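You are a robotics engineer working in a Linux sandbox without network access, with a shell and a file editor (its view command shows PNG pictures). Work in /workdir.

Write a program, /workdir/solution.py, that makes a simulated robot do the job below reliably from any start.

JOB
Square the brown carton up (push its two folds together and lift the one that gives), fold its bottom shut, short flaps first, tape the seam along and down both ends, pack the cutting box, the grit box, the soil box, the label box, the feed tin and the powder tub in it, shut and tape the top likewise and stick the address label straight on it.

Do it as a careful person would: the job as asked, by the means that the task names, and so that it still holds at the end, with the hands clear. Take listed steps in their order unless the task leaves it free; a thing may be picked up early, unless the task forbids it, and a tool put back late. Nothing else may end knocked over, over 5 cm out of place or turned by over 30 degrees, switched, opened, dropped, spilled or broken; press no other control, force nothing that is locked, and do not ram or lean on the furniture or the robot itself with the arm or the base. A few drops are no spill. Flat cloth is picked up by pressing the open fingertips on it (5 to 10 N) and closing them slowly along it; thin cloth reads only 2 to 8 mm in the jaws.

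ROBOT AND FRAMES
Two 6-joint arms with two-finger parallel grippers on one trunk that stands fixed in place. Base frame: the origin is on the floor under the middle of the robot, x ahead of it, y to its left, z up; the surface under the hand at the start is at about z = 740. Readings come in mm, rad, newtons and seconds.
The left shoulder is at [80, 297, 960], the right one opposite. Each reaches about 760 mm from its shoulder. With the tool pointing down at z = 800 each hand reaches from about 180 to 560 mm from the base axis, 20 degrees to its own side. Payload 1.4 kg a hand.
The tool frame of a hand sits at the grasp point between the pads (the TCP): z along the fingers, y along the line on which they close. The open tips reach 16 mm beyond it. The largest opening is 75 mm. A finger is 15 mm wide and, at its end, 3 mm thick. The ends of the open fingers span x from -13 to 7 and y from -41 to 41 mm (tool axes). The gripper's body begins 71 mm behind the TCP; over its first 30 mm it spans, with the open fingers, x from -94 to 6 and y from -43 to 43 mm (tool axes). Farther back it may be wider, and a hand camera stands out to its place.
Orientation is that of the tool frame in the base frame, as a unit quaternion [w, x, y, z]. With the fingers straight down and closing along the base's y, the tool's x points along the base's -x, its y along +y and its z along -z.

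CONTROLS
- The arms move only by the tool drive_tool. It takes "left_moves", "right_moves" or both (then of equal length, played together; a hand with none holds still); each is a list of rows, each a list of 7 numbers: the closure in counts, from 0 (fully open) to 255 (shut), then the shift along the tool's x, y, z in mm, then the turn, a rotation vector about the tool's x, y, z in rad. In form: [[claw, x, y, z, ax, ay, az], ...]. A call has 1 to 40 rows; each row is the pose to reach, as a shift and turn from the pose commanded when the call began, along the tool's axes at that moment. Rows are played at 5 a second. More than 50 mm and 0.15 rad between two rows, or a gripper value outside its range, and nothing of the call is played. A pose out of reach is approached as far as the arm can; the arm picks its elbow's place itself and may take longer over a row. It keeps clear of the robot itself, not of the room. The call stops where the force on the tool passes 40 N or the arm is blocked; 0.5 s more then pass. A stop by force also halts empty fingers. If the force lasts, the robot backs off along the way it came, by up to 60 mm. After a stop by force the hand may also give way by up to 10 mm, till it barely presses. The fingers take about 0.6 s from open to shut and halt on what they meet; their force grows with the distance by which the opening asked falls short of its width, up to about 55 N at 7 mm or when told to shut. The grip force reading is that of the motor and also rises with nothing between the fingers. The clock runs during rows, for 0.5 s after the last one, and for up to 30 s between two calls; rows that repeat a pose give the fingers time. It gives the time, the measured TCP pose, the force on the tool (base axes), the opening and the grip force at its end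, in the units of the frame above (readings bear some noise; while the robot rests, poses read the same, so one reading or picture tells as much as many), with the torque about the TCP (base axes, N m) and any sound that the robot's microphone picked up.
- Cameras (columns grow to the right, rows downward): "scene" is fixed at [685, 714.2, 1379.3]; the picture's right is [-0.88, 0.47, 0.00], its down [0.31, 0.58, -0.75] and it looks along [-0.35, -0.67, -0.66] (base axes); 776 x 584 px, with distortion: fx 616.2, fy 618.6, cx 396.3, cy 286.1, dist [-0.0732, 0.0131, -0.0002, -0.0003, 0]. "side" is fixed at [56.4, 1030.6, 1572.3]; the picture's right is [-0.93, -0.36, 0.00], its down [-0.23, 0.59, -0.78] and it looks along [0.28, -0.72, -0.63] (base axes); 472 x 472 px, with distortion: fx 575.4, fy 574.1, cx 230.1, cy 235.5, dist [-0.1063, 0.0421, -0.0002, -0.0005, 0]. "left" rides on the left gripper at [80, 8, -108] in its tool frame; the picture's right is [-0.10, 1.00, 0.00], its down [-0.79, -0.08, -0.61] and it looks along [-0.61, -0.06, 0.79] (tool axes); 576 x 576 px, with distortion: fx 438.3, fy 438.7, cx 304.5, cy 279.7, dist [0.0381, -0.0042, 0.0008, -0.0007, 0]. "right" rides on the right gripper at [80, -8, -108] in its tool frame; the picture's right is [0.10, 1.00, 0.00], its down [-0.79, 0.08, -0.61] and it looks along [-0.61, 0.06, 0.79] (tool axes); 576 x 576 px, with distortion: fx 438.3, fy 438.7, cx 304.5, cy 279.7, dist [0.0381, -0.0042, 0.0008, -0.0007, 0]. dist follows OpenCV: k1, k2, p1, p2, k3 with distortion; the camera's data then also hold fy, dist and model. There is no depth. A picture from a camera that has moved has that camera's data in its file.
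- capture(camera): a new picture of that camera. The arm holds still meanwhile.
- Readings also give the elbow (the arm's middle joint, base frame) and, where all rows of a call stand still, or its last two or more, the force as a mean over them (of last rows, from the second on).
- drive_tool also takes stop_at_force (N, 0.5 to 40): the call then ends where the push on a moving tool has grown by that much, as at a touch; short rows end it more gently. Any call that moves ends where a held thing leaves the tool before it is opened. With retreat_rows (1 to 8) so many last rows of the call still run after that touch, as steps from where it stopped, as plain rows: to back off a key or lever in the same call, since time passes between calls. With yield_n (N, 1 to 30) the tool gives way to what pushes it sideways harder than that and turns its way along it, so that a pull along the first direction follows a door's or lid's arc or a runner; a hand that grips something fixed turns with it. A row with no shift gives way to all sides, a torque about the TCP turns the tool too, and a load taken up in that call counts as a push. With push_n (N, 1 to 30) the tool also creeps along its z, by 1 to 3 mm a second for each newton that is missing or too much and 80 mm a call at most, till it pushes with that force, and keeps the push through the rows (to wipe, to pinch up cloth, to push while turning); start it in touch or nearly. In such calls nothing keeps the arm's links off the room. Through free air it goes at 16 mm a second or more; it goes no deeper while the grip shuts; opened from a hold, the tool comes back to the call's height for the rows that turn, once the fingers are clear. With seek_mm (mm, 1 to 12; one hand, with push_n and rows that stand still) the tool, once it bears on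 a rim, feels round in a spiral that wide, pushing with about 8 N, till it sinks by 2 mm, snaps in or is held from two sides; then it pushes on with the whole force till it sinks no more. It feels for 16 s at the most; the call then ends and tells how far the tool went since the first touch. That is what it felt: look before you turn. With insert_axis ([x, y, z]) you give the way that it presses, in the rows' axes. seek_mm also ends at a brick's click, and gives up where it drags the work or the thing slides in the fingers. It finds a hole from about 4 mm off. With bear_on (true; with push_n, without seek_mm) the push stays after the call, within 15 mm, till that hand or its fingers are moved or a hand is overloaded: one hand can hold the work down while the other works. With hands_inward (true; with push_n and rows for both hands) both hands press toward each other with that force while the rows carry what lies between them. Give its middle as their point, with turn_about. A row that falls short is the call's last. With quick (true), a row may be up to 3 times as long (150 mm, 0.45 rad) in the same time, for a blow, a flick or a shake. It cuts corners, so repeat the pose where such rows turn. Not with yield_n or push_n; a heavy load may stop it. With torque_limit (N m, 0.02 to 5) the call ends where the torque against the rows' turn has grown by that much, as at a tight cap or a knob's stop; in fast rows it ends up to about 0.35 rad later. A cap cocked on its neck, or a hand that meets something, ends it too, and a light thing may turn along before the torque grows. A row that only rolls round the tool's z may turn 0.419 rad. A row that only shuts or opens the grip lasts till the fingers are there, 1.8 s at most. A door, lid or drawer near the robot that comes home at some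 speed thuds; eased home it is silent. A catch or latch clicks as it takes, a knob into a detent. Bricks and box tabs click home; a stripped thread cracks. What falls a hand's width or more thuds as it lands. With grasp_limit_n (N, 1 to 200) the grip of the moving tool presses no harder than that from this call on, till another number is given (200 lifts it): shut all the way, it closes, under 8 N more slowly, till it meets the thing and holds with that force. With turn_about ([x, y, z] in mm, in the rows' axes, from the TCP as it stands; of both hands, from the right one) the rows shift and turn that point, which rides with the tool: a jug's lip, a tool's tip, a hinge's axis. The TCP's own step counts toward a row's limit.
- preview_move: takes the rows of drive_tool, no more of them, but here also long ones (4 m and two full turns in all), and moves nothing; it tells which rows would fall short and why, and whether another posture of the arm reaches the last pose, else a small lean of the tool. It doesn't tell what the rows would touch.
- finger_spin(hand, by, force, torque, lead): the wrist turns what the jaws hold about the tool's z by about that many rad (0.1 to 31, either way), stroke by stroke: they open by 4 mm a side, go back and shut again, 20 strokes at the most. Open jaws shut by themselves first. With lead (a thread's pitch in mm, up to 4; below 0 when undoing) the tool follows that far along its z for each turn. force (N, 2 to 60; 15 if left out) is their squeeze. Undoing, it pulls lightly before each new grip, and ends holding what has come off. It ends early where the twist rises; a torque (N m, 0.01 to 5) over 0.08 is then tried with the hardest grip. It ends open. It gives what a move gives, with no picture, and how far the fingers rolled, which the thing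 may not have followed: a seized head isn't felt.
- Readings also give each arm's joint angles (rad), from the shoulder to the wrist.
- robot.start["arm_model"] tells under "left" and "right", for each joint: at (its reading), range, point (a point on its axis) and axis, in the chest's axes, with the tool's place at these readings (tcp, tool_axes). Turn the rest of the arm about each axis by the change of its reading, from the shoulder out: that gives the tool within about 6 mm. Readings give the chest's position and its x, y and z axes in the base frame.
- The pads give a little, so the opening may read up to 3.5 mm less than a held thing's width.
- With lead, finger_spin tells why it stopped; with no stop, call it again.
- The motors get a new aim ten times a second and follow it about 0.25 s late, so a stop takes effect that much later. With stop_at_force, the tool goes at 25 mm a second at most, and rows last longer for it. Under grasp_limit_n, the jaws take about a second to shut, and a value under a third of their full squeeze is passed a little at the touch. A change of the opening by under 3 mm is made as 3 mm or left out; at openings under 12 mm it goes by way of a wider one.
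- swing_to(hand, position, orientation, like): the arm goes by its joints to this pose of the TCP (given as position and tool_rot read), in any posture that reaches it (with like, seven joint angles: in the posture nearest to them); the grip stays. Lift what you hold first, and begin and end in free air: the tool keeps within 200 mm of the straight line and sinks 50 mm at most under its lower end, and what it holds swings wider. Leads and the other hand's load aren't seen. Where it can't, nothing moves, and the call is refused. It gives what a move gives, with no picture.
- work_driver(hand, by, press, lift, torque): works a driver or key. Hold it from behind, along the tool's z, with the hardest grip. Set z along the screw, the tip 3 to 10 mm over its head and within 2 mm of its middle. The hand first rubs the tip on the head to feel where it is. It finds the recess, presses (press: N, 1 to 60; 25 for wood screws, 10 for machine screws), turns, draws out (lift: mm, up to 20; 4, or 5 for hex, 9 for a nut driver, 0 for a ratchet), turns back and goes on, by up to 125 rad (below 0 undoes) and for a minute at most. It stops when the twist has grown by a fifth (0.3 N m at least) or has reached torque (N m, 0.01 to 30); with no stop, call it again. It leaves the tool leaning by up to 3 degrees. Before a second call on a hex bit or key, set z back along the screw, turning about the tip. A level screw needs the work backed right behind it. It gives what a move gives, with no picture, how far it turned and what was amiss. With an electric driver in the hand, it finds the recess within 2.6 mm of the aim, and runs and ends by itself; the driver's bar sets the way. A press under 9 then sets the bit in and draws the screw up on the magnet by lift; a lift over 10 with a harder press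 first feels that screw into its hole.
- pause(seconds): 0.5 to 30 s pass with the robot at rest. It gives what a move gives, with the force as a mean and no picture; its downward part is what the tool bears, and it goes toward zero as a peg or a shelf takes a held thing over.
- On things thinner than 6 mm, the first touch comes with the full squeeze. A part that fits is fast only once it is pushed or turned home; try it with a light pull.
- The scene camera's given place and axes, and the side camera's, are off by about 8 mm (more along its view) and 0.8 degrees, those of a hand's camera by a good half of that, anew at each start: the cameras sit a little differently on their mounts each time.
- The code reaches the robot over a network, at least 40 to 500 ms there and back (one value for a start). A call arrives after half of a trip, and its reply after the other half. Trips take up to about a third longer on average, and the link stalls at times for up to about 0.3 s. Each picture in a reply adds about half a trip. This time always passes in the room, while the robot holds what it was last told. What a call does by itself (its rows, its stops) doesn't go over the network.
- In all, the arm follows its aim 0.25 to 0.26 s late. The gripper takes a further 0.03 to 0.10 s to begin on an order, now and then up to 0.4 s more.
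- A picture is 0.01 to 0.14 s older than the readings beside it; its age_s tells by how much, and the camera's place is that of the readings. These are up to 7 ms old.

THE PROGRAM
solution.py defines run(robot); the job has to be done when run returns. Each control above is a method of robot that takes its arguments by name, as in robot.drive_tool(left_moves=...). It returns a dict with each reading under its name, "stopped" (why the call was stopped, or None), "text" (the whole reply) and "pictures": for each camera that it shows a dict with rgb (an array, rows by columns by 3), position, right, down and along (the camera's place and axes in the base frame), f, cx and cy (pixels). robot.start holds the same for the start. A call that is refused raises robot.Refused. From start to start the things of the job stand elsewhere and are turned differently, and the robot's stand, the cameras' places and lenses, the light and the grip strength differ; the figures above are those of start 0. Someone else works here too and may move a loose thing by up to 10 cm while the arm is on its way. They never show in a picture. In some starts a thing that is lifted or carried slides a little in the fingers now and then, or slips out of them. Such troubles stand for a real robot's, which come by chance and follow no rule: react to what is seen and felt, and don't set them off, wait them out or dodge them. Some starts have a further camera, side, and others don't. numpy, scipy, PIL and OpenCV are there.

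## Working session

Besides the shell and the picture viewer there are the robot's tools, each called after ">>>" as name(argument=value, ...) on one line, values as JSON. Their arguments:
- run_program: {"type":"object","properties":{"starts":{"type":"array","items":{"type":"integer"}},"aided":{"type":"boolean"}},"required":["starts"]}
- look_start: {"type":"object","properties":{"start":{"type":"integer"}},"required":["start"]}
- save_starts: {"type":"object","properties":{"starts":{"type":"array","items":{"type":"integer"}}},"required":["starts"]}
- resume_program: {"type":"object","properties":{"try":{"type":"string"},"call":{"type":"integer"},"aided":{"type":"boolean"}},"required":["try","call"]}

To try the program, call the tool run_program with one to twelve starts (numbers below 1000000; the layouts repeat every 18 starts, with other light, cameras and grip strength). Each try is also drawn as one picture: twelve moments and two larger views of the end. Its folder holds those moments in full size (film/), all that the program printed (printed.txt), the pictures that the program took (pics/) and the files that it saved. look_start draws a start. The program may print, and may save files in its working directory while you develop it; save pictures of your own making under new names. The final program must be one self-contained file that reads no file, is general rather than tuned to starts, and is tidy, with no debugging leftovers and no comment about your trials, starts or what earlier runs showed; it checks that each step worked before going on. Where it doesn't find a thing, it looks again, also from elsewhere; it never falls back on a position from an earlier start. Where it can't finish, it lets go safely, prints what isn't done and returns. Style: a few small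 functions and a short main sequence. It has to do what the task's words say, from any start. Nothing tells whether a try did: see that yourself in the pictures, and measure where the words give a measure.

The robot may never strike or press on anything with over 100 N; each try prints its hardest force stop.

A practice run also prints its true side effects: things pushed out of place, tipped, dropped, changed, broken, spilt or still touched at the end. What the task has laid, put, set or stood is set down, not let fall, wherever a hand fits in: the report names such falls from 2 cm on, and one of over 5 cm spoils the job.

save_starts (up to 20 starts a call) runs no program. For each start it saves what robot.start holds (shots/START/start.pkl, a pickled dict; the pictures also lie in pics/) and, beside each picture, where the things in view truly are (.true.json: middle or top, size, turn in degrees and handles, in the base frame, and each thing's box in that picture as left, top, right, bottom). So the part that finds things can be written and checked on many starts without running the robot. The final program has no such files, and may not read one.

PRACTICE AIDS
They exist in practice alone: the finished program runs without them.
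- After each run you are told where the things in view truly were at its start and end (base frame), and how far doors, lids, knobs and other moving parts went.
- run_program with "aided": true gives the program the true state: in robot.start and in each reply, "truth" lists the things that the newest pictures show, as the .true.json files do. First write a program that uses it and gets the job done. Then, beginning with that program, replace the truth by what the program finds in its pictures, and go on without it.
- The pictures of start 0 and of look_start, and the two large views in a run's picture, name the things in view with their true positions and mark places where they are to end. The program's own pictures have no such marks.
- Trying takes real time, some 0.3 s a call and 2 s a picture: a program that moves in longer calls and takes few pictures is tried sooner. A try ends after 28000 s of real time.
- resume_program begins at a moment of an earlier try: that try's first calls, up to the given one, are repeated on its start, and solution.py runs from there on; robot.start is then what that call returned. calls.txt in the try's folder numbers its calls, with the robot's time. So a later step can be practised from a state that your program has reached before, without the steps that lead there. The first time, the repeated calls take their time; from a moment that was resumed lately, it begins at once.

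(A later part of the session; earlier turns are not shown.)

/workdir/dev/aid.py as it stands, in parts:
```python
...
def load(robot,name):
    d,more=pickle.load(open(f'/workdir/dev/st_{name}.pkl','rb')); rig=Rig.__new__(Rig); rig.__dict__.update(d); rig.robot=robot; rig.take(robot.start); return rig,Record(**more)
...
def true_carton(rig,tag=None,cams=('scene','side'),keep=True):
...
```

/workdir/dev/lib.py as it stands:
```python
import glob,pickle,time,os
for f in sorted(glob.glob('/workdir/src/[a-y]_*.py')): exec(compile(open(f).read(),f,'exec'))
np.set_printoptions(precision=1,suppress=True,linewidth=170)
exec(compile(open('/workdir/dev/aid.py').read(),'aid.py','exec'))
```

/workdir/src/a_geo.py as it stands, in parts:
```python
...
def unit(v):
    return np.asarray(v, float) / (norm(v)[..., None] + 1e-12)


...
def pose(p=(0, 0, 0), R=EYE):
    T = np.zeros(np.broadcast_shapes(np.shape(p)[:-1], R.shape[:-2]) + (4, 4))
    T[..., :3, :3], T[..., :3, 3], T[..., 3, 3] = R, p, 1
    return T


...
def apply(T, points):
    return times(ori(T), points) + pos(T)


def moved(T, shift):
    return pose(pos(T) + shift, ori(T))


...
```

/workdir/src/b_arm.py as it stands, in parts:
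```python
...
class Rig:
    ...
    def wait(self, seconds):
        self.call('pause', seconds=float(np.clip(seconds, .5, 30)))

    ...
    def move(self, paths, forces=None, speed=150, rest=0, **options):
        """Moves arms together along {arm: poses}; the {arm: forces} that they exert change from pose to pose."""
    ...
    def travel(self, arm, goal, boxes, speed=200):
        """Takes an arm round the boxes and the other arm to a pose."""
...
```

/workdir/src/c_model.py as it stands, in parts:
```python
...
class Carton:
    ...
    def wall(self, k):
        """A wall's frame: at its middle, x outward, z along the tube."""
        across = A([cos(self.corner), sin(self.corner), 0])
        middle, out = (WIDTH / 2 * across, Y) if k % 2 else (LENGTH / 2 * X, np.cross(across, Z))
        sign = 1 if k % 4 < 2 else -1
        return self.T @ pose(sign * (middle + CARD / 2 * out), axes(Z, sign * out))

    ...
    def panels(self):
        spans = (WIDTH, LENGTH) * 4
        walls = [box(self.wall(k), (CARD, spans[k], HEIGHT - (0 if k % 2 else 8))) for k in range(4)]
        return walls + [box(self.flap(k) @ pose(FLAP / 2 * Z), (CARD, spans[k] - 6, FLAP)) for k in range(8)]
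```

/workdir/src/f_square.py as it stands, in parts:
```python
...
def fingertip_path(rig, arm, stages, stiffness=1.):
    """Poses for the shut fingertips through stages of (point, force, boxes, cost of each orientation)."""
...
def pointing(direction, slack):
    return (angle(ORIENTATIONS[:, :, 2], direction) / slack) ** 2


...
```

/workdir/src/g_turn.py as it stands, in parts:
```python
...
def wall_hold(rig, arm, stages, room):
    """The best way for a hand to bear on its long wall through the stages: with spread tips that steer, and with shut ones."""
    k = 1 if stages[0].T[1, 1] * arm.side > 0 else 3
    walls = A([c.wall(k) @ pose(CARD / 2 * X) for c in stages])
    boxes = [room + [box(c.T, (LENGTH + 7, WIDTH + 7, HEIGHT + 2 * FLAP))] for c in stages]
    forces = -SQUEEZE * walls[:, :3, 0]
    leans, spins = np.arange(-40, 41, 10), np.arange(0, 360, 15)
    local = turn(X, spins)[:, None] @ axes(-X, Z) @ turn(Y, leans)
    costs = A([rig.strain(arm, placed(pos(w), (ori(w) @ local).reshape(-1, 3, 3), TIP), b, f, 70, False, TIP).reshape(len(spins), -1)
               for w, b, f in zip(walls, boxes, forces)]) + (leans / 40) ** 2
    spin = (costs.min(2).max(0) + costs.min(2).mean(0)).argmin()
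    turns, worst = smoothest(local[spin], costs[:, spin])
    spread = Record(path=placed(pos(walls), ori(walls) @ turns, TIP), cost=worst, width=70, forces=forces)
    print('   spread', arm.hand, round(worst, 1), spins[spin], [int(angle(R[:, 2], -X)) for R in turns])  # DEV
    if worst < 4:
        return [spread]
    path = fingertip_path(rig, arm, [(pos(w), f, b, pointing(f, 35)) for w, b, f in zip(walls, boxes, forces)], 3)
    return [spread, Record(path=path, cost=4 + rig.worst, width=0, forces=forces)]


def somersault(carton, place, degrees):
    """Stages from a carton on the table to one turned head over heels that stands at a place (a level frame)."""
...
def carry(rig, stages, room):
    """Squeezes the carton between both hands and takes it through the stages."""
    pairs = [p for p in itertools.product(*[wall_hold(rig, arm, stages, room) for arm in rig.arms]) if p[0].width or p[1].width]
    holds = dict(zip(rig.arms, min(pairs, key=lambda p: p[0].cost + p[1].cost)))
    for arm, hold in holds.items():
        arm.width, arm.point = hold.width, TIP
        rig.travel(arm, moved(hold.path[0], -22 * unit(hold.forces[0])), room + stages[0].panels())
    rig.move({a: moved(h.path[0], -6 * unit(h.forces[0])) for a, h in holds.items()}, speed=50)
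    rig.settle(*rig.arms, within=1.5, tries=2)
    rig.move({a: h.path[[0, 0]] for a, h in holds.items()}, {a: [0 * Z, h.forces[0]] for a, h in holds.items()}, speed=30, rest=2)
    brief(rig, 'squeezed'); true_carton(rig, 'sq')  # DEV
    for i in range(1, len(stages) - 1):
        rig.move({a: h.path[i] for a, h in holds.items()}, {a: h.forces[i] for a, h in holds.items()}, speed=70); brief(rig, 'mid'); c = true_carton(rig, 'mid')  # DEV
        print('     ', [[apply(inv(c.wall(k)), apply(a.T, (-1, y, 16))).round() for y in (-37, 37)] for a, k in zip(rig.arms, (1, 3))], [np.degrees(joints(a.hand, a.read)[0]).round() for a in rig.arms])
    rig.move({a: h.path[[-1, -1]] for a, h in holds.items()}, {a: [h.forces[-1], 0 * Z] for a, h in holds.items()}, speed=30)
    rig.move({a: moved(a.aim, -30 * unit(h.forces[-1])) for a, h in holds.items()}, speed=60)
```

```bash
cd /workdir/dev; cut -c1-400 log.txt | sed 's/array//g'
```

```text
   spread left 0.2 30 [10, 10, 10, 10, 10, 20, 20]
   spread right 1.3 135 [20, 20, 20, 20, 20, 20, 20]
squeezed [43 62s] l [408. 130. 863.] e[-1. -0. -0.] r0 F[ 2.  8. -1.] w70 | r [407. -47. 863.] e[ 1. -1.  1.] r0 F[ -2. -10.  -0.] w70
sq [45 62s] at [408.  46. 863.] x [ -0. -11.  99.] z [-100.    1.   -0.] corner 96 [-0.  0.  0.  0. -0.  0.  0.  0.]
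mid [46 64s] l [405. 130. 896.] e[-3. -0. -5.] r2 F[-2.  5. -1.] w70 | r [404. -47. 897.] e[-3. -1. -3.] r1 F[ 2. -7. -3.] w70
mid [48 64s] at [404.  45. 896.] x [  2. -11.  99.] z [-100.    2.    2.] corner 96 [ 0.  0.  0.  0. -0.  0.  0.  0.]
      [[([ -2., -32., -18.]), ([-2., 32., 19.])], [([  6.,  28., -27.]), ([  6., -24.,  25.])]] [([  3.,  35., 120.,   3., -77., -51.]), ([ 19.,  25., 147., -65.,  56., -59.])]
mid [49 66s] l [407. 115. 939.] e[ 0.  0. -4.] r1 F[-1.  7. -1.] w70 | r [404. -63. 941.] e[-0. -1. -1.] r1 F[-1. -7. -4.] w70
mid [51 66s] at [404.  30. 938.] x [ 39. -11.  92.] z [-92.   3.  39.] corner 96 [ 0.  0.  0.  0. -0.  0.  0.  0.]
      [[([ -2., -33., -19.]), ([-1., 31., 18.])], [([  6.,  31., -28.]), ([  6., -22.,  24.])]] [([  0.,  31., 113.,  26., -75., -61.]), ([ 15.,   9., 137., -26.,  62., -51.])]
mid [52 68s] l [405. 101. 954.] e[-0.  2. -4.] r1 F[-3.  6. -0.] w70 | r [403. -77. 957.] e[ 1.  0. -1.] r1 F[-6. -5. -2.] w70
mid [54 68s] at [401.  16. 953.] x [ 70. -11.  71.] z [-71.   2.  71.] corner 95 [ 0.  0.  0.  0. -0.  0.  0.  0.]
      [[([ -1., -34., -18.]), ([-1., 30., 19.])], [([  6.,  33., -27.]), ([  6., -20.,  25.])]] [([ -2.,  32., 108.,  43., -75., -71.]), ([ 11.,  11., 122.,   5.,  68., -47.])]
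mid [55 70s] l [404.  85. 940.] e[ 1.  1. -5.] r2 F[ 1.  9. -1.] w70 | r [403. -93. 944.] e[ 2. -0. -0.] r1 F[ 2. -8. -0.] w70
mid [57 70s] at [400.  -0. 939.] x [92. -9. 39.] z [-39.   3.  92.] corner 94 [ 0.  0.  0.  0. -0.  0.  0.  0.]
      [[([ -1., -34., -16.]), ([-1., 30., 21.])], [([  6.,  33., -25.]), ([  6., -19.,  27.])]] [([ -4.,  37., 106.,  50., -75., -83.]), ([  7.,  22., 106.,  34.,  74., -49.])]
mid [58 72s] l [398.  64. 904.] e[-3. -4. -1.] r1 F[ 1.  2. -1.] w70 | r [ 403. -108.  905.] e[3. 0. 0.] r1 F[-5.  0.  0.] w70
mid [60 72s] at [369. -16. 895.] x [99. -8. 11.] z [-11.   3.  99.] corner 113 [0. 0. 0. 0. 0. 0. 0. 0.]
      [[([  2., -87., -13.]), ([  3., -28.,  31.])], [([  9.,  32., -26.]), ([  9., -15.,  32.])]] [([ -8.,  46.,  97.,  66., -70., -91.]), ([  4.,  41.,  88.,  65.,  77., -59.])]
stood [64 76s] at [367. -18. 876.] x [100.  -0.   0.] z [ -0.  -0. 100.] corner 100 [ 0.  0.  0.  0.  0.  0.  0. -0.]
saved stood call 64
```

View /workdir/pics/a.png

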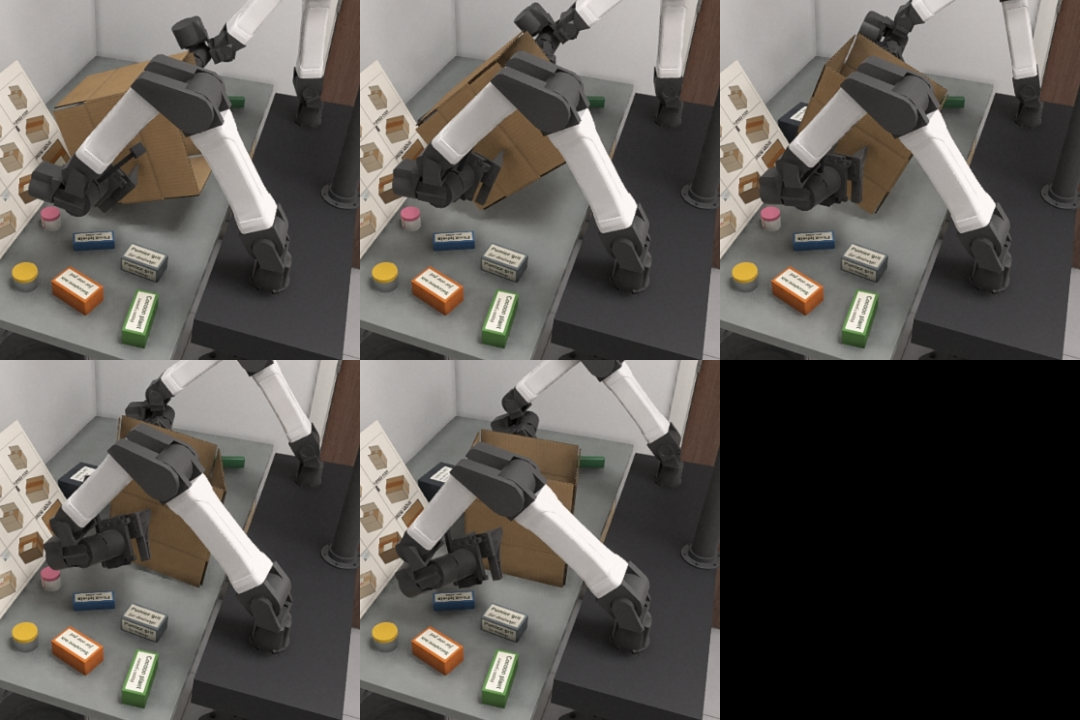

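```bash
cd /workdir; sed -i 's/smoothest(local\[spin\], costs\[:, spin\])/smoothest(local[spin], costs[:, spin], 30)/' src/g_turn.py
sed -i 's/; brief(rig, .mid.); c = /; c = /; s/, \[np.degrees(joints(a.hand, a.read)\[0\]).round() for a in rig.arms\])/, [a.felt.round() for a in rig.arms])/' src/g_turn.py
rm -f dev/log.txt pics/a.png
```

```text
(no output)
```

>>> resume_program(try="032_start0", call=38, aided=true)

```text
start 0: the program ran to its end; ended at 75 s after 26 calls; force stops 0; side effects: pk carton back is still touched; picture: runs/034_start0/film.png
truly, at the start (base frame, mm): brown carton middle [429.0, 21.0, 742.0], turned -90.0 degrees; cutting box middle [272.0, 385.0, 760.0], turned 95.0 degrees; brown carton inside top [384.0, 21.0, 828.0], turned -90.0 degrees; grit box middle [316.0, 240.0, 759.0], turned 174.0 degrees; soil box middle [412.0, 363.0, 760.0], turned -18.0 degrees; label box middle [443.0, 209.0, 752.0], turned 26.0 degrees; feed tin middle [526.0, 367.0, 759.0], turned 14.0 degrees; powder tub middle [561.0, 184.0, 760.0], turned 93.0 degrees; address label middle [611.0, -191.0, 815.0], turned -98.0 degrees; brown carton front bottom flap middle [335.0, 22.0, 742.0], turned to 0.0 degrees (shut 90.0, open 0.0); brown carton left bottom flap middle [339.0, 57.0, 749.0], turned to 0.0 degrees (shut 90.0, open 0.0); brown carton back bottom flap middle [334.0, -148.0, 752.0], turned to 0.0 degrees (shut 90.0, open 0.0); brown carton left wall middle [429.0, 56.0, 749.0], turned to 2.0 degrees (shut 90.0, open 0.0); brown carton back wall middle [428.0, -149.0, 752.0], turned to 178.0 degrees (shut 90.0, open 0.0); brown carton left top flap middle [519.0, 56.0, 749.0], turned to 0.0 degrees (shut 90.0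, open 0.0); brown carton front top flap middle [523.0, 21.0, 742.0], turned to 0.0 degrees (shut 90.0, open 0.0)
truly, at the end (base frame, mm): brown carton middle [424.0, -79.0, 859.0], turned -97.0 degrees; cutting box middle [272.0, 385.0, 760.0], turned 95.0 degrees; grit box middle [316.0, 240.0, 759.0], turned 174.0 degrees; soil box middle [412.0, 363.0, 760.0], turned -18.0 degrees; label box middle [443.0, 209.0, 752.0], turned 26.0 degrees; feed tin middle [526.0, 367.0, 759.0], turned 14.0 degrees; powder tub middle [561.0, 184.0, 760.0], turned 93.0 degrees; address label middle [611.0, -191.0, 815.0], turned -98.0 degrees; brown carton back wall middle [444.0, 94.0, 860.0], turned to 74.9 degrees (shut 90.0, open 0.0); brown carton back bottom flap middle [351.0, 105.0, 860.0], turned to 0.1 degrees (shut 90.0, open 0.0); brown carton front bottom flap middle [330.0, -68.0, 859.0], turned to 0.1 degrees (shut 90.0, open 0.0); brown carton back top flap middle [537.0, 82.0, 860.0], turned to 0.3 degrees (shut 90.0, open 0.0); brown carton front top flap middle [517.0, -90.0, 859.0], turned to 0.0 degrees (shut 90.0, open 0.0); brown carton right wall middle [430.0, -23.0, 977.0], turned to 105.1 degrees (shut 90.0, open 0.0); brown carton left wall middle [437.0, 39.0, 742.0], turned to 105.1 degrees (shut 90.0, open 0.0); brown carton left bottom flap middle [348.0, 49.0, 742.0], turned to 0.0 degrees (shut 90.0, open 0.0)
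truly, parts that move: brown carton front bottom flap turns from 90 (shut) to 0 (open) degrees: 0 at the start, 0 to 0.1 on the way, 0.1 at the end; brown carton left bottom flap turns from 90 (shut) to 0 (open) degrees: 0 at the start, 0 to 0 on the way, 0 at the end; brown carton back bottom flap turns from 90 (shut) to 0 (open) degrees: 0 at the start, 0 to 0.1 on the way, 0.1 at the end; brown carton left wall turns from 90 (shut) to 0 (open) degrees: 2 at the start, 2 to 105.1 on the way, 105.1 at the end; brown carton back wall turns from 90 (shut) to 0 (open) degrees: 178 at the start, 45.9 to 178 on the way, 74.9 at the end; brown carton left top flap turns from 90 (shut) to 0 (open) degrees: 0 at the start, 0 to 0 on the way, 0 at the end; brown carton front top flap turns from 90 (shut) to 0 (open) degrees: 0 at the start, 0 to 0 on the way, 0 at the end; brown carton back top flap turns from 90 (shut) to 0 (open) degrees: 0.1 at the start, 0.1 to 0.6 on the way, 0.3 at the end
```

```bash
cd /workdir/dev; cut -c1-400 log.txt | sed 's/array//g; s/[()]//g; s/  */ /g'
```

```text
 spread left 0.2 30 [20, 20, 20, 20, 20, 20, 20]
 spread right 1.3 135 [20, 20, 20, 20, 20, 20, 20]
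squeezed [43 62s] l [409. 131. 863.] e[ 0. 0. -0.] r1 F[1. 9. 1.] w70 | r [407. -47. 863.] e[ 1. -1. 1.] r0 F[ -1. -10. 1.] w70
sq [45 62s] at [408. 45. 863.] x [ -0. -10. 99.] z [-100. 2. 0.] corner 96 [ 0. 0. 0. 0. -0. 0. 0. 0.]
mid [48 64s] at [405. 44. 896.] x [ 1. -10. 99.] z [-100. 2. 1.] corner 97 [ 0. 0. 0. 0. -0. 0. 0. 0.]
 [[[ -0., -32., -19.], [-0., 31., 19.]], [[ 5., 27., -28.], [ 5., -25., 25.]]] [[-0., 6., -3.], [ 2., -7., -4.]]
mid [51 65s] at [400. 39. 899.] x [ -0. -13. 99.] z [-100. -0. -0.] corner 124 [0. 0. 0. 0. 0. 1. 0. 0.]
 [[[ 0., -103., -28.], [ 3., -59., 31.]], [[ 8., 27., -30.], [ 8., -2., 38.]]] [[-1., 1., -2.], [-3., -0., -3.]]
mid [54 67s] at [406. 25. 900.] x [ 2. -14. 99.] z [-100. 3. 2.] corner 125 [0. 0. 0. 0. 0. 1. 0. 0.]
 [[[ 0., -110., -24.], [ 4., -89., 47.]], [[ 8., 28., -29.], [ 8., 26., 45.]]] [[-1., 2., -0.], [-6., -1., -1.]]
mid [57 69s] at [416. 16. 889.] x [ 1. -27. 96.] z [-99. 12. 4.] corner 125 [0. 0. 0. 0. 0. 0. 0. 0.]
 [[[ -1., -87., -9.], [ 1., -93., 65.]], [[ 8., 24., -25.], [ 8., 49., 45.]]] [[-1., 0., 3.], [-4., -1., 0.]]
mid [60 71s] at [433. -1. 880.] x [ -5. -41. 91.] z [-99. 12. 0.] corner 134 [0. 0. 0. 0. 0. 0. 0. 0.]
 [[[ -1., -55., 3.], [ 14., -87., 68.]], [[ 27., -14., -4.], [ 8., 35., 48.]]] [[-1., 2., 2.], [-6., 0., 0.]]
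stood [64 75s] at [434. 7. 859.] x [ -3. -26. 97.] z [-99. 12. 0.] corner 105 [0. 0. 0. 0. 0. 0. 0. 0.]
saved stood call 64
```

```bash
cd /workdir; cat > dev/exp.py <<'E'
from lib import *
import lib
def run(robot):
    rig,m=load(robot,'lie'); room=m.room; c=m.c
    st=somersault(c,pose((400,-20,0)),90); holds={a:wall_hold(rig,a,st,room)[0] for a in rig.arms}
    for arm, hold in holds.items():
        arm.width, arm.point = hold.width, TIP
        rig.travel(arm, moved(hold.path[0], -22 * unit(hold.forces[0])), room + st[0].panels())
    rig.move({a: h.path[[0, 0]] for a, h in holds.items()}, {a: [0 * Z, h.forces[0]] for a, h in holds.items()}, speed=30, rest=2)
    def see(tag):
        c=true_carton(rig,None,keep=False); print(tag,rig.clock,round(c.corner),[apply(inv(c.wall(k)), apply(a.T, (-1, 0, 16))).round().tolist() for a, k in zip(rig.arms, (1, 3))],[a.felt.round().tolist() for a in rig.arms])
    def to(i,k=1,**o): rig.move({a: h.path[i] for a, h in holds.items()}, {a: k*h.forces[i] for a, h in holds.items()}, **{'speed':70,**o}); see(i)
    to(1)
    for i in range(4): rig.wait(5); see('wait')
    for i in (1,2,3,4,5,4,3,2,1,2,3,4,5): to(i,2)
E
rm -f dev/log.txt pics/a.png
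```

```text
(no output)
```

>>> resume_program(try="032_start0", call=38, aided=true)

```text
start 0: the program ran to its end; ended at 110 s after 57 calls; force stops 0; side effects: pk carton back is still touched; pk carton front bottom is still touched; picture: runs/035_start0/film.png
truly, at the start (base frame, mm): brown carton middle [429.0, 21.0, 742.0], turned -90.0 degrees; cutting box middle [272.0, 385.0, 760.0], turned 95.0 degrees; brown carton inside top [384.0, 21.0, 828.0], turned -90.0 degrees; grit box middle [316.0, 240.0, 759.0], turned 174.0 degrees; soil box middle [412.0, 363.0, 760.0], turned -18.0 degrees; label box middle [443.0, 209.0, 752.0], turned 26.0 degrees; feed tin middle [526.0, 367.0, 759.0], turned 14.0 degrees; powder tub middle [561.0, 184.0, 760.0], turned 93.0 degrees; address label middle [611.0, -191.0, 815.0], turned -98.0 degrees; brown carton front bottom flap middle [335.0, 22.0, 742.0], turned to 0.0 degrees (shut 90.0, open 0.0); brown carton left bottom flap middle [339.0, 57.0, 749.0], turned to 0.0 degrees (shut 90.0, open 0.0); brown carton back bottom flap middle [334.0, -148.0, 752.0], turned to 0.0 degrees (shut 90.0, open 0.0); brown carton left wall middle [429.0, 56.0, 749.0], turned to 2.0 degrees (shut 90.0, open 0.0); brown carton back wall middle [428.0, -149.0, 752.0], turned to 178.0 degrees (shut 90.0, open 0.0); brown carton left top flap middle [519.0, 56.0, 749.0], turned to 0.0 degrees (shut 90.0, open 0.0); brown carton front top flap middle [523.0, 21.0, 742.0], turned to 0.0 degrees (shut 90.0, open 0.0)
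truly, at the end (base frame, mm): brown carton middle [417.0, -79.0, 921.0], turned -92.0 degrees; cutting box middle [272.0, 385.0, 760.0], turned 95.0 degrees; grit box middle [316.0, 240.0, 759.0], turned 174.0 degrees; soil box middle [412.0, 363.0, 760.0], turned -18.0 degrees; label box middle [443.0, 209.0, 752.0], turned 26.0 degrees; feed tin middle [526.0, 367.0, 759.0], turned 14.0 degrees; powder tub middle [561.0, 184.0, 760.0], turned 93.0 degrees; address label middle [611.0, -191.0, 815.0], turned -98.0 degrees; brown carton front bottom flap middle [326.0, -61.0, 927.0], turned to 0.1 degrees (shut 90.0, open 0.0); brown carton back wall middle [445.0, 79.0, 857.0], turned to 45.0 degrees (shut 90.0, open 0.0); brown carton back bottom flap middle [353.0, 97.0, 863.0], turned to 0.1 degrees (shut 90.0, open 0.0); brown carton right wall middle [430.0, -46.0, 1001.0], turned to 135.0 degrees (shut 90.0, open 0.0); brown carton right bottom flap middle [342.0, -28.0, 1008.0], turned to 0.0 degrees (shut 90.0, open 0.0); brown carton front top flap middle [509.0, -98.0, 915.0], turned to 0.1 degrees (shut 90.0, open 0.0); brown carton right top flap middle [518.0, -64.0, 995.0], turned to 0.1 degrees (shut 90.0, open 0.0); brown carton back top flap middle [537.0, 61.0, 851.0], turned to -1.3 degrees (shut 90.0, open 0.0)
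truly, parts that move: brown carton front bottom flap turns from 90 (shut) to 0 (open) degrees: 0 at the start, 0 to 0.1 on the way, 0.1 at the end; brown carton left bottom flap turns from 90 (shut) to 0 (open) degrees: 0 at the start, 0 to 0 on the way, 0 at the end; brown carton back bottom flap turns from 90 (shut) to 0 (open) degrees: 0 at the start, 0 to 0.1 on the way, 0.1 at the end; brown carton left wall turns from 90 (shut) to 0 (open) degrees: 2 at the start, 2 to 2 on the way, 2 at the end; brown carton back wall turns from 90 (shut) to 0 (open) degrees: 178 at the start, 45 to 178 on the way, 45 at the end; brown carton left top flap turns from 90 (shut) to 0 (open) degrees: 0 at the start, 0 to 0 on the way, 0 at the end; brown carton front top flap turns from 90 (shut) to 0 (open) degrees: 0 at the start, 0 to 0.1 on the way, 0.1 at the end; brown carton back top flap turns from 90 (shut) to 0 (open) degrees: 0.1 at the start, -1.5 to 0.5 on the way, -1.3 at the end
```

```bash
cd /workdir/dev; cut -c1-400 log.txt | sed 's/array//g; s/[()]//g; s/  */ /g; s/\.0//g'
```

```text
 spread left 0.2 30 [20, 20, 20, 20, 20, 20, 20]
 spread right 1.3 135 [20, 20, 20, 20, 20, 20, 20]
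1 61.6 96 [[-0, 0, 2], [6, 3, -4]] [[0, 6, -3], [1, -7, -3]]
wait 67.5 96 [[-0, 0, 2], [5, 3, -4]] [[0, 6, -2], [1, -8, -2]]
wait 73.4 95 [[-0, 1, 2], [5, 2, -4]] [[0, 6, -2], [2, -6, -2]]
wait 79.4 95 [[0, 0, 2], [6, 3, -4]] [[0, 6, -2], [2, -6, -2]]
wait 85.3 95 [[0, 1, 2], [5, 3, -4]] [[0, 6, -2], [2, -6, -3]]
1 86.8 95 [[-1, 0, 2], [5, 3, -4]] [[0, 13, -3], [0, -13, -1]]
2 88.7 135 [[-1, -89, -10], [10, 13, 2]] [[-0, 3, -1], [-1, -2, -3]]
3 90.6 135 [[1, -109, 1], [8, 26, 8]] [[-4, 1, 1], [-4, -1, -2]]
4 92.5 135 [[0, -103, 20], [8, 34, 9]] [[-3, 2, 2], [-6, -2, -1]]
5 94.4 135 [[3, -97, 29], [14, 20, 18]] [[1, 5, 7], [-6, -3, -0]]
4 96.3 135 [[2, -98, 30], [8, 18, 14]] [[4, 3, -1], [5, -5, -1]]
3 98.2 135 [[2, -99, 22], [10, 2, 14]] [[3, 3, -1], [2, -3, -1]]
2 100.1 135 [[3, -81, 20], [9, -13, 8]] [[4, 4, -2], [1, -4, 2]]
1 102.1 134 [[-0, -51, 4], [7, -29, -2]] [[1, 4, 4], [2, -5, 4]]
2 104 135 [[4, -83, 8], [7, -17, 10]] [[-1, 3, -2], [-2, -2, -3]]
3 105.8 135 [[6, -99, 13], [7, -3, 16]] [[0, 3, -0], [-5, -1, -2]]
4 107.7 135 [[4, -89, 25], [8, 9, 17]] [[-3, 2, 0], [-6, -1, -1]]
5 109.8 135 [[2, -82, 36], [12, 3, 24]] [[1, 6, 5], [-10, -2, -0]]
```

```bash
cd /workdir; cat > dev/exp.py <<'E'
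from lib import *
def run(robot):
    rig,m=load(robot,'lie'); room=m.room; c=m.c
    st=somersault(c,pose((400,-20,0)),90); holds={a:wall_hold(rig,a,st,room)[0] for a in rig.arms}
    for a,h in holds.items(): print(a.hand,'normal in tool',(100*ori(h.path[0]).T@unit(h.forces[0])).round())
    h=holds[rig.left]; h.path=fingertip_path(rig,rig.left,[(apply(T,TIP),f,room+[box(s.T,(247,177,273))],pointing(f,20)) for T,f,s in zip(h.path,h.forces,st)],10); h.width=0
    print('normal in tool',[(100*ori(T).T@unit(f)).round() for T,f in zip(h.path,h.forces)])
    for arm, hold in holds.items():
        arm.width, arm.point = hold.width, TIP
        rig.travel(arm, moved(hold.path[0], -22 * unit(hold.forces[0])), room + st[0].panels())
    rig.move({a: h.path[[0, 0]] for a, h in holds.items()}, {a: [0 * Z, h.forces[0]] for a, h in holds.items()}, speed=30, rest=2)
    def see(tag):
        c=true_carton(rig,None,keep=False); print(tag,rig.clock,round(c.corner),[apply(inv(c.wall(k)), apply(a.T, (-1, 0, 16))).round().tolist() for a, k in zip(rig.arms, (1, 3))],[a.felt.round().tolist() for a in rig.arms]); return c.corner<108
    def to(i,k=1,**o): rig.move({a: h.path[i] for a, h in holds.items()}, {a: k*h.forces[i] for a, h in holds.items()}, **{'speed':70,**o}); return see(i)
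    for i in (1,2,3,4,5,4,3,2,1,2,3,4,5):
        if not to(i): break
E
rm -f dev/log.txt pics/a.png
```

```text
(no output)
```

>>> resume_program(try="032_start0", call=38, aided=true)

```text
start 0: the program ran to its end; ended at 66 s after 12 calls; force stops 0; side effects: pk carton is still touched; pk carton back is still touched; picture: runs/036_start0/film.png
truly, at the start (base frame, mm): brown carton middle [429.0, 21.0, 742.0], turned -90.0 degrees; cutting box middle [272.0, 385.0, 760.0], turned 95.0 degrees; brown carton inside top [384.0, 21.0, 828.0], turned -90.0 degrees; grit box middle [316.0, 240.0, 759.0], turned 174.0 degrees; soil box middle [412.0, 363.0, 760.0], turned -18.0 degrees; label box middle [443.0, 209.0, 752.0], turned 26.0 degrees; feed tin middle [526.0, 367.0, 759.0], turned 14.0 degrees; powder tub middle [561.0, 184.0, 760.0], turned 93.0 degrees; address label middle [611.0, -191.0, 815.0], turned -98.0 degrees; brown carton front bottom flap middle [335.0, 22.0, 742.0], turned to 0.0 degrees (shut 90.0, open 0.0); brown carton left bottom flap middle [339.0, 57.0, 749.0], turned to 0.0 degrees (shut 90.0, open 0.0); brown carton back bottom flap middle [334.0, -148.0, 752.0], turned to 0.0 degrees (shut 90.0, open 0.0); brown carton left wall middle [429.0, 56.0, 749.0], turned to 2.0 degrees (shut 90.0, open 0.0); brown carton back wall middle [428.0, -149.0, 752.0], turned to 178.0 degrees (shut 90.0, open 0.0); brown carton left top flap middle [519.0, 56.0, 749.0], turned to 0.0 degrees (shut 90.0, open 0.0); brown carton front top flap middle [523.0, 21.0, 742.0], turned to 0.0 degrees (shut 90.0, open 0.0)
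truly, at the end (base frame, mm): brown carton middle [397.0, -61.0, 962.0], turned -10.0 degrees; cutting box middle [272.0, 385.0, 760.0], turned 95.0 degrees; grit box middle [316.0, 240.0, 759.0], turned 174.0 degrees; soil box middle [412.0, 363.0, 760.0], turned -18.0 degrees; label box middle [443.0, 209.0, 752.0], turned 26.0 degrees; feed tin middle [526.0, 367.0, 759.0], turned 14.0 degrees; powder tub middle [561.0, 184.0, 760.0], turned 93.0 degrees; address label middle [611.0, -191.0, 815.0], turned -98.0 degrees; brown carton back wall middle [354.0, 101.0, 916.0], turned to 61.8 degrees (shut 90.0, open 0.0); brown carton front bottom flap middle [324.0, -63.0, 1022.0], turned to 0.1 degrees (shut 90.0, open 0.0); brown carton front top flap middle [470.0, -59.0, 903.0], turned to 0.0 degrees (shut 90.0, open 0.0); brown carton back top flap middle [427.0, 103.0, 857.0], turned to 0.3 degrees (shut 90.0, open 0.0); brown carton back bottom flap middle [281.0, 98.0, 975.0], turned to 0.1 degrees (shut 90.0, open 0.0); brown carton right wall middle [452.0, 7.0, 1033.0], turned to 118.2 degrees (shut 90.0, open 0.0); brown carton right bottom flap middle [382.0, 5.0, 1090.0], turned to 0.0 degrees (shut 90.0, open 0.0); brown carton right top flap middle [522.0, 9.0, 977.0], turned to 0.0 degrees (shut 90.0, open 0.0)
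truly, parts that move: brown carton front bottom flap turns from 90 (shut) to 0 (open) degrees: 0 at the start, 0 to 0.1 on the way, 0.1 at the end; brown carton left bottom flap turns from 90 (shut) to 0 (open) degrees: 0 at the start, 0 to 0 on the way, 0 at the end; brown carton back bottom flap turns from 90 (shut) to 0 (open) degrees: 0 at the start, 0 to 0.1 on the way, 0.1 at the end; brown carton left wall turns from 90 (shut) to 0 (open) degrees: 2 at the start, 2 to 2 on the way, 2 at the end; brown carton back wall turns from 90 (shut) to 0 (open) degrees: 178 at the start, 61.8 to 178 on the way, 61.8 at the end; brown carton left top flap turns from 90 (shut) to 0 (open) degrees: 0 at the start, 0 to 0 on the way, 0 at the end; brown carton front top flap turns from 90 (shut) to 0 (open) degrees: 0 at the start, 0 to 0 on the way, 0 at the end; brown carton back top flap turns from 90 (shut) to 0 (open) degrees: 0.1 at the start, 0.1 to 0.3 on the way, 0.3 at the end
```

```bash
cd /workdir/dev; cut -c1-400 log.txt | sed 's/array//g; s/[()]//g; s/  */ /g; s/\.0//g'
```

```text
 spread left 0.2 30 [20, 20, 20, 20, 20, 20, 20]
 spread right 1.3 135 [20, 20, 20, 20, 20, 20, 20]
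left normal in tool [34. 0. 94.]
right normal in tool [-34. 0. 94.]
 path left 1 [-86, 72, -159, -86, 72, -159, -86, 72, -159, -86, 72, -159, -86, 72, -159, -86, 72, -159, -86, 72, -159]
normal in tool [[19., -8., 98.], [19., -8., 98.], [22., -6., 97.], [25., -5., 97.], [29., -6., 95.], [32., -9., 94.], [32., -9., 94.]]
1 61.8 92 [[-1, 2, 1], [5, 1, -3]] [[0, 5, -2], [1, -6, -4]]
2 63.7 93 [[-1, -1, -1], [6, 4, -3]] [[3, 8, -2], [-2, -5, -3]]
3 65.6 118 [[-0, -57, -12], [7, 6, -2]] [[2, 5, -2], [-1, -2, -1]]
```

```bash
cd /workdir; ls; ls src dev; wc -l src/*.py dev/*.py; cat src/a_geo.py
```

```text
dev
pics
runs
shots
solution.py
src
start0
tab.py
dev:
__pycache__
aid.py
ba.py
bot2.py
cal0.pkl
cal0.pkl.ba
calib.py
exp.py
fit1.py
fit2.py
fr.py
fr2.py
fr_2241.pkl
fr_2356.pkl
fr_2507.pkl
gauge.py
gun.pkl
kin.py
lay.py
lib.py
log.txt
rob.py
sh.py
shape.pkl
st_a.pkl
st_b.pkl
st_c.pkl
st_d.pkl
st_e.pkl
st_g.pkl
st_h.pkl
st_held.pkl
st_lie.pkl
st_sq.pkl
st_stood.pkl
th0.npy
truecam.py

src:
a_geo.py
b_arm.py
c_model.py
f_square.py
g_turn.py
  210 src/a_geo.py
  234 src/b_arm.py
   37 src/c_model.py
  110 src/f_square.py
   57 src/g_turn.py
   62 dev/aid.py
   73 dev/ba.py
   97 dev/bot2.py
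   48 dev/calib.py
   16 dev/exp.py
   28 dev/fit1.py
   28 dev/fit2.py
   13 dev/fr.py
   15 dev/fr2.py
   27 dev/gauge.py
   42 dev/kin.py
   16 dev/lay.py
    4 dev/lib.py
   89 dev/rob.py
    7 dev/sh.py
   15 dev/truecam.py
 1228 total
"""Makes up a flat carton, packs it, tapes it and labels it. Lengths are mm, forces N, frames 4x4 matrices."""
import heapq
import itertools
from types import SimpleNamespace as Record

import cv2
import numpy as np
from scipy import ndimage, optimize, sparse
from scipy.spatial.transform import Rotation

A = np.array
X, Y, Z = EYE = np.eye(3)
TABLE = 740.


class Failed(Exception):
    """A step that did not work and cannot be made good."""


# ---------------------------------------------------------------- geometry

def norm(v):
    return np.linalg.norm(v, axis=-1)


def unit(v):
    return np.asarray(v, float) / (norm(v)[..., None] + 1e-12)


def sin(degrees):
    return np.sin(np.radians(degrees))


def cos(degrees):
    return np.cos(np.radians(degrees))


def skew(v):
    return np.cross(EYE, np.asarray(v, float)[..., None, :])


def rot(vector):
    angle, K = norm(vector)[..., None, None], skew(unit(vector))
    return EYE + np.sin(angle) * K + (1 - np.cos(angle)) * K @ K


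def rotvec(R):
    return Rotation.from_matrix(R.reshape(-1, 3, 3)).as_rotvec().reshape(R.shape[:-1])


def turn(axis, degrees):
    return rot(np.radians(degrees)[..., None] * axis)


def angle(a, b):
    """Degrees between two directions."""
    return np.degrees(np.arccos(np.clip((unit(a) * unit(b)).sum(-1), -1, 1)))


def apart(R, S):
    """Degrees between two orientations."""
    return np.degrees(np.arccos(np.clip(((R * S).sum((-1, -2)) - 1) / 2, -1, 1)))


def heading(v):
    return np.degrees(np.arctan2(v[..., 1], v[..., 0]))


def axes(z, x):
    """The orientation with this z axis whose x axis is nearest to x."""
    y = unit(np.cross(z, x))
    return np.stack(np.broadcast_arrays(np.cross(y, unit(z)), y, unit(z)), -1)


def pose(p=(0, 0, 0), R=EYE):
    T = np.zeros(np.broadcast_shapes(np.shape(p)[:-1], R.shape[:-2]) + (4, 4))
    T[..., :3, :3], T[..., :3, 3], T[..., 3, 3] = R, p, 1
    return T


def pos(T):
    return T[..., :3, 3]


def ori(T):
    return T[..., :3, :3]


inv = np.linalg.inv


def times(R, v):
    return (R @ np.asarray(v, float)[..., None])[..., 0]


def apply(T, points):
    return times(ori(T), points) + pos(T)


def moved(T, shift):
    return pose(pos(T) + shift, ori(T))


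def placed(point, R, offset):
    """The pose with orientation R whose own point `offset` lies at `point`."""
    return pose(point - times(R, offset), R)


def between(T, U, part, offset=(0, 0, 0)):
    """Poses on the way from T to U on which their point `offset` goes straight."""
    part = np.asarray(part, float)[..., None]
    R = ori(T) @ rot(part * rotvec(ori(T).swapaxes(-1, -2) @ ori(U)))
    return placed((1 - part) * apply(T, offset) + part * apply(U, offset), R, offset)


def box(T, size):
    return Record(T=T, half=A(size, float) / 2)


# ---------------------------------------------------------------- the arms' build

HANDS = ('left', 'right')
SIDE = {'left': 1, 'right': -1}
DOWN = axes(-Z, -X)
FORWARD = axes(X, -Z)
TIP = A([-1., 0, 16])
JOINTS = ((Z, (60, 0, 960)), (Y, (20, 0, 0)), (Y, (0, 0, 264)), (Y, (245, 0, 60)), (Z, (74, 0, 0)), (X, (0, 0, 0)))
LOW = A([-2.5, -1.536, .3, -1.536, -1.536, -2.059])
HIGH = A([2.5, 2.059, 3.054, 1.536, 1.536, 2.059])
STIFFNESS = A([80, 80, 80, 10, 10, 10.])                  # of the motors, N m / rad
FLEX = np.radians([.05, .05, .03, .35, 1.4, .6])          # behind the motors, rad / N m
GIVE = FLEX / 2                                           # the same under a load on the tool
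FRICTION = np.radians([.27, .57, .55, .45, .48, .39])     # how far a joint trails its command
MASSES = ((1, (0, 0, 132), 1.4), (2, (122, 0, 55), 1.), (3, (40, 0, 20), .45), (4, (0, 0, 0), .4), (5, (70, 0, 0), .7))


def links(hand, q):
    """The frames of the six links and of the tool."""
    T, frames = pose(300 * SIDE[hand] * Y), []
    for (axis, offset), a in zip(JOINTS, np.moveaxis(q - [0, 0, np.pi / 2, 0, 0, 0], -1, 0)):
        T = T @ pose(offset, rot(a[..., None] * axis))
        frames.append(T)
    return frames + [T @ pose((166.3, 0, -44), FORWARD)]


def joints(hand, T):
    """The joint angles for a tool pose, and their least margin to a limit (below 0: out of reach)."""
    x, y, z = np.moveaxis(apply(T, (-44, 0, -166.3)) - (60, 300 * SIDE[hand], 960), -1, 0)
    swivel = np.arctan2(y, x)
    R = rot(-swivel[..., None] * Z) @ ori(T) @ FORWARD.T
    pitch = np.arctan2(-R[..., 2, 0], R[..., 0, 0])
    out, up, fore = np.hypot(x, y) - 20 - 74 * np.cos(pitch), z + 74 * np.sin(pitch), np.hypot(245, 60)
    bend = np.arccos(np.clip((out ** 2 + up ** 2 - 264 ** 2 - fore ** 2) / (2 * 264 * fore), -1, 1))
    shoulder = np.arctan2(out, up) - np.arctan2(fore * np.sin(bend), 264 + fore * np.cos(bend))
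    elbow = bend + np.arctan2(60, 245)
    q = np.stack([swivel, shoulder, elbow, (pitch - shoulder - elbow + 1.5 * np.pi) % (2 * np.pi) - np.pi,
                  np.arcsin(np.clip(R[..., 1, 0], -1, 1)), np.arctan2(-R[..., 1, 2], R[..., 1, 1])], -1)
    return q, np.minimum(np.minimum(q - LOW, HIGH - q).min(-1), (264 + fore - np.hypot(out, up)) / 100)


def torques(frames, point, force):
    """The joint torques (N m) of a force that acts at a point."""
    return np.stack([(times(ori(T), axis) * np.cross(point - pos(T), force)).sum(-1) / 1000
                     for T, (axis, _) in zip(frames, JOINTS)], -1)


def sag(frames):
    """How far the joints bend under the arm's own weight."""
    return FLEX * sum(torques(frames, apply(frames[k], centre), -9.81 * mass * Z) * (np.arange(6) <= k)
                      for k, centre, mass in MASSES)


def hull(hand, width):
    """Balls that outline an arm, as rows of link, x, y, z and radius."""
    balls = [(1, 0, 0, z, 42) for z in (130, 200, 264)] + [(2, x, 0, 60, 38) for x in (60, 120, 180, 245)]
    balls += [(3, 40, 0, 45, 35), (3, 74, 0, 58, 38), (4, 0, 0, 0, 34), (4, 45, 0, 0, 34),
              (6, 80, 8 * SIDE[hand], -108, 21), (6, 45, 0, -116, 9), (6, 15, 0, -120, 9)]
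    balls += [(6, x, y, -80, 10) for x in (-84, -58, -30, -4) for y in (-33, 0, 33)]
    balls += [(6, x, y, -77, 8) for x in (-70, -44, -18) for y in (-64, 64)]
    for z, back, thick in ((14.5, -8, 3), (0, -17, 6), (-20, -30, 9), (-35, -48, 15), (-52, -75, 24)):
        balls += [(6, x, side * (width + thick) / 2, z, thick / 2) for side in (-1, 1)
                  for x in np.linspace(back + thick / 2, 6 - thick / 2, 2 if z > -10 else 3)]
    return A(balls, float)


def ball_centres(hand, q, balls):
    frames = np.stack(links(hand, q), -3)
    return apply(frames[..., balls[:, 0].astype(int), :, :], balls[:, 1:4])


def clearance(points, boxes):
    """Each point's distance from the table top and the nearest box (below 0: inside)."""
    flat = points.reshape(-1, 3).astype(np.float32)
    least = flat[:, 2] - np.float32(TABLE)
    for b in boxes:
        d = np.abs(ori(b.T).T.astype(np.float32) @ (flat - pos(b.T).astype(np.float32)).T) - b.half[:, None].astype(np.float32)
        least = np.minimum(least, np.sqrt((np.maximum(d, 0) ** 2).sum(0)) + np.minimum(d.max(0), 0))
    return least.reshape(points.shape[:-1])


def spread_orientations():
    k = np.arange(260)
    z = times(turn(Z, 137.508 * k), np.stack([np.sqrt(1 - (k / 130 - .996) ** 2), 0 * k, k / 130 - .996], -1))
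    z = z[(z[:, 2] < .2) & (z[:, 0] > -.45)]
    return (axes(z, X + Z + .01 * Y)[:, None] @ turn(Z, np.arange(0, 360, 18))).reshape(-1, 3, 3)


ORIENTATIONS = spread_orientations()
PLATFORM = box(pose((0, 0, 890)), (300, 860, 60))
```

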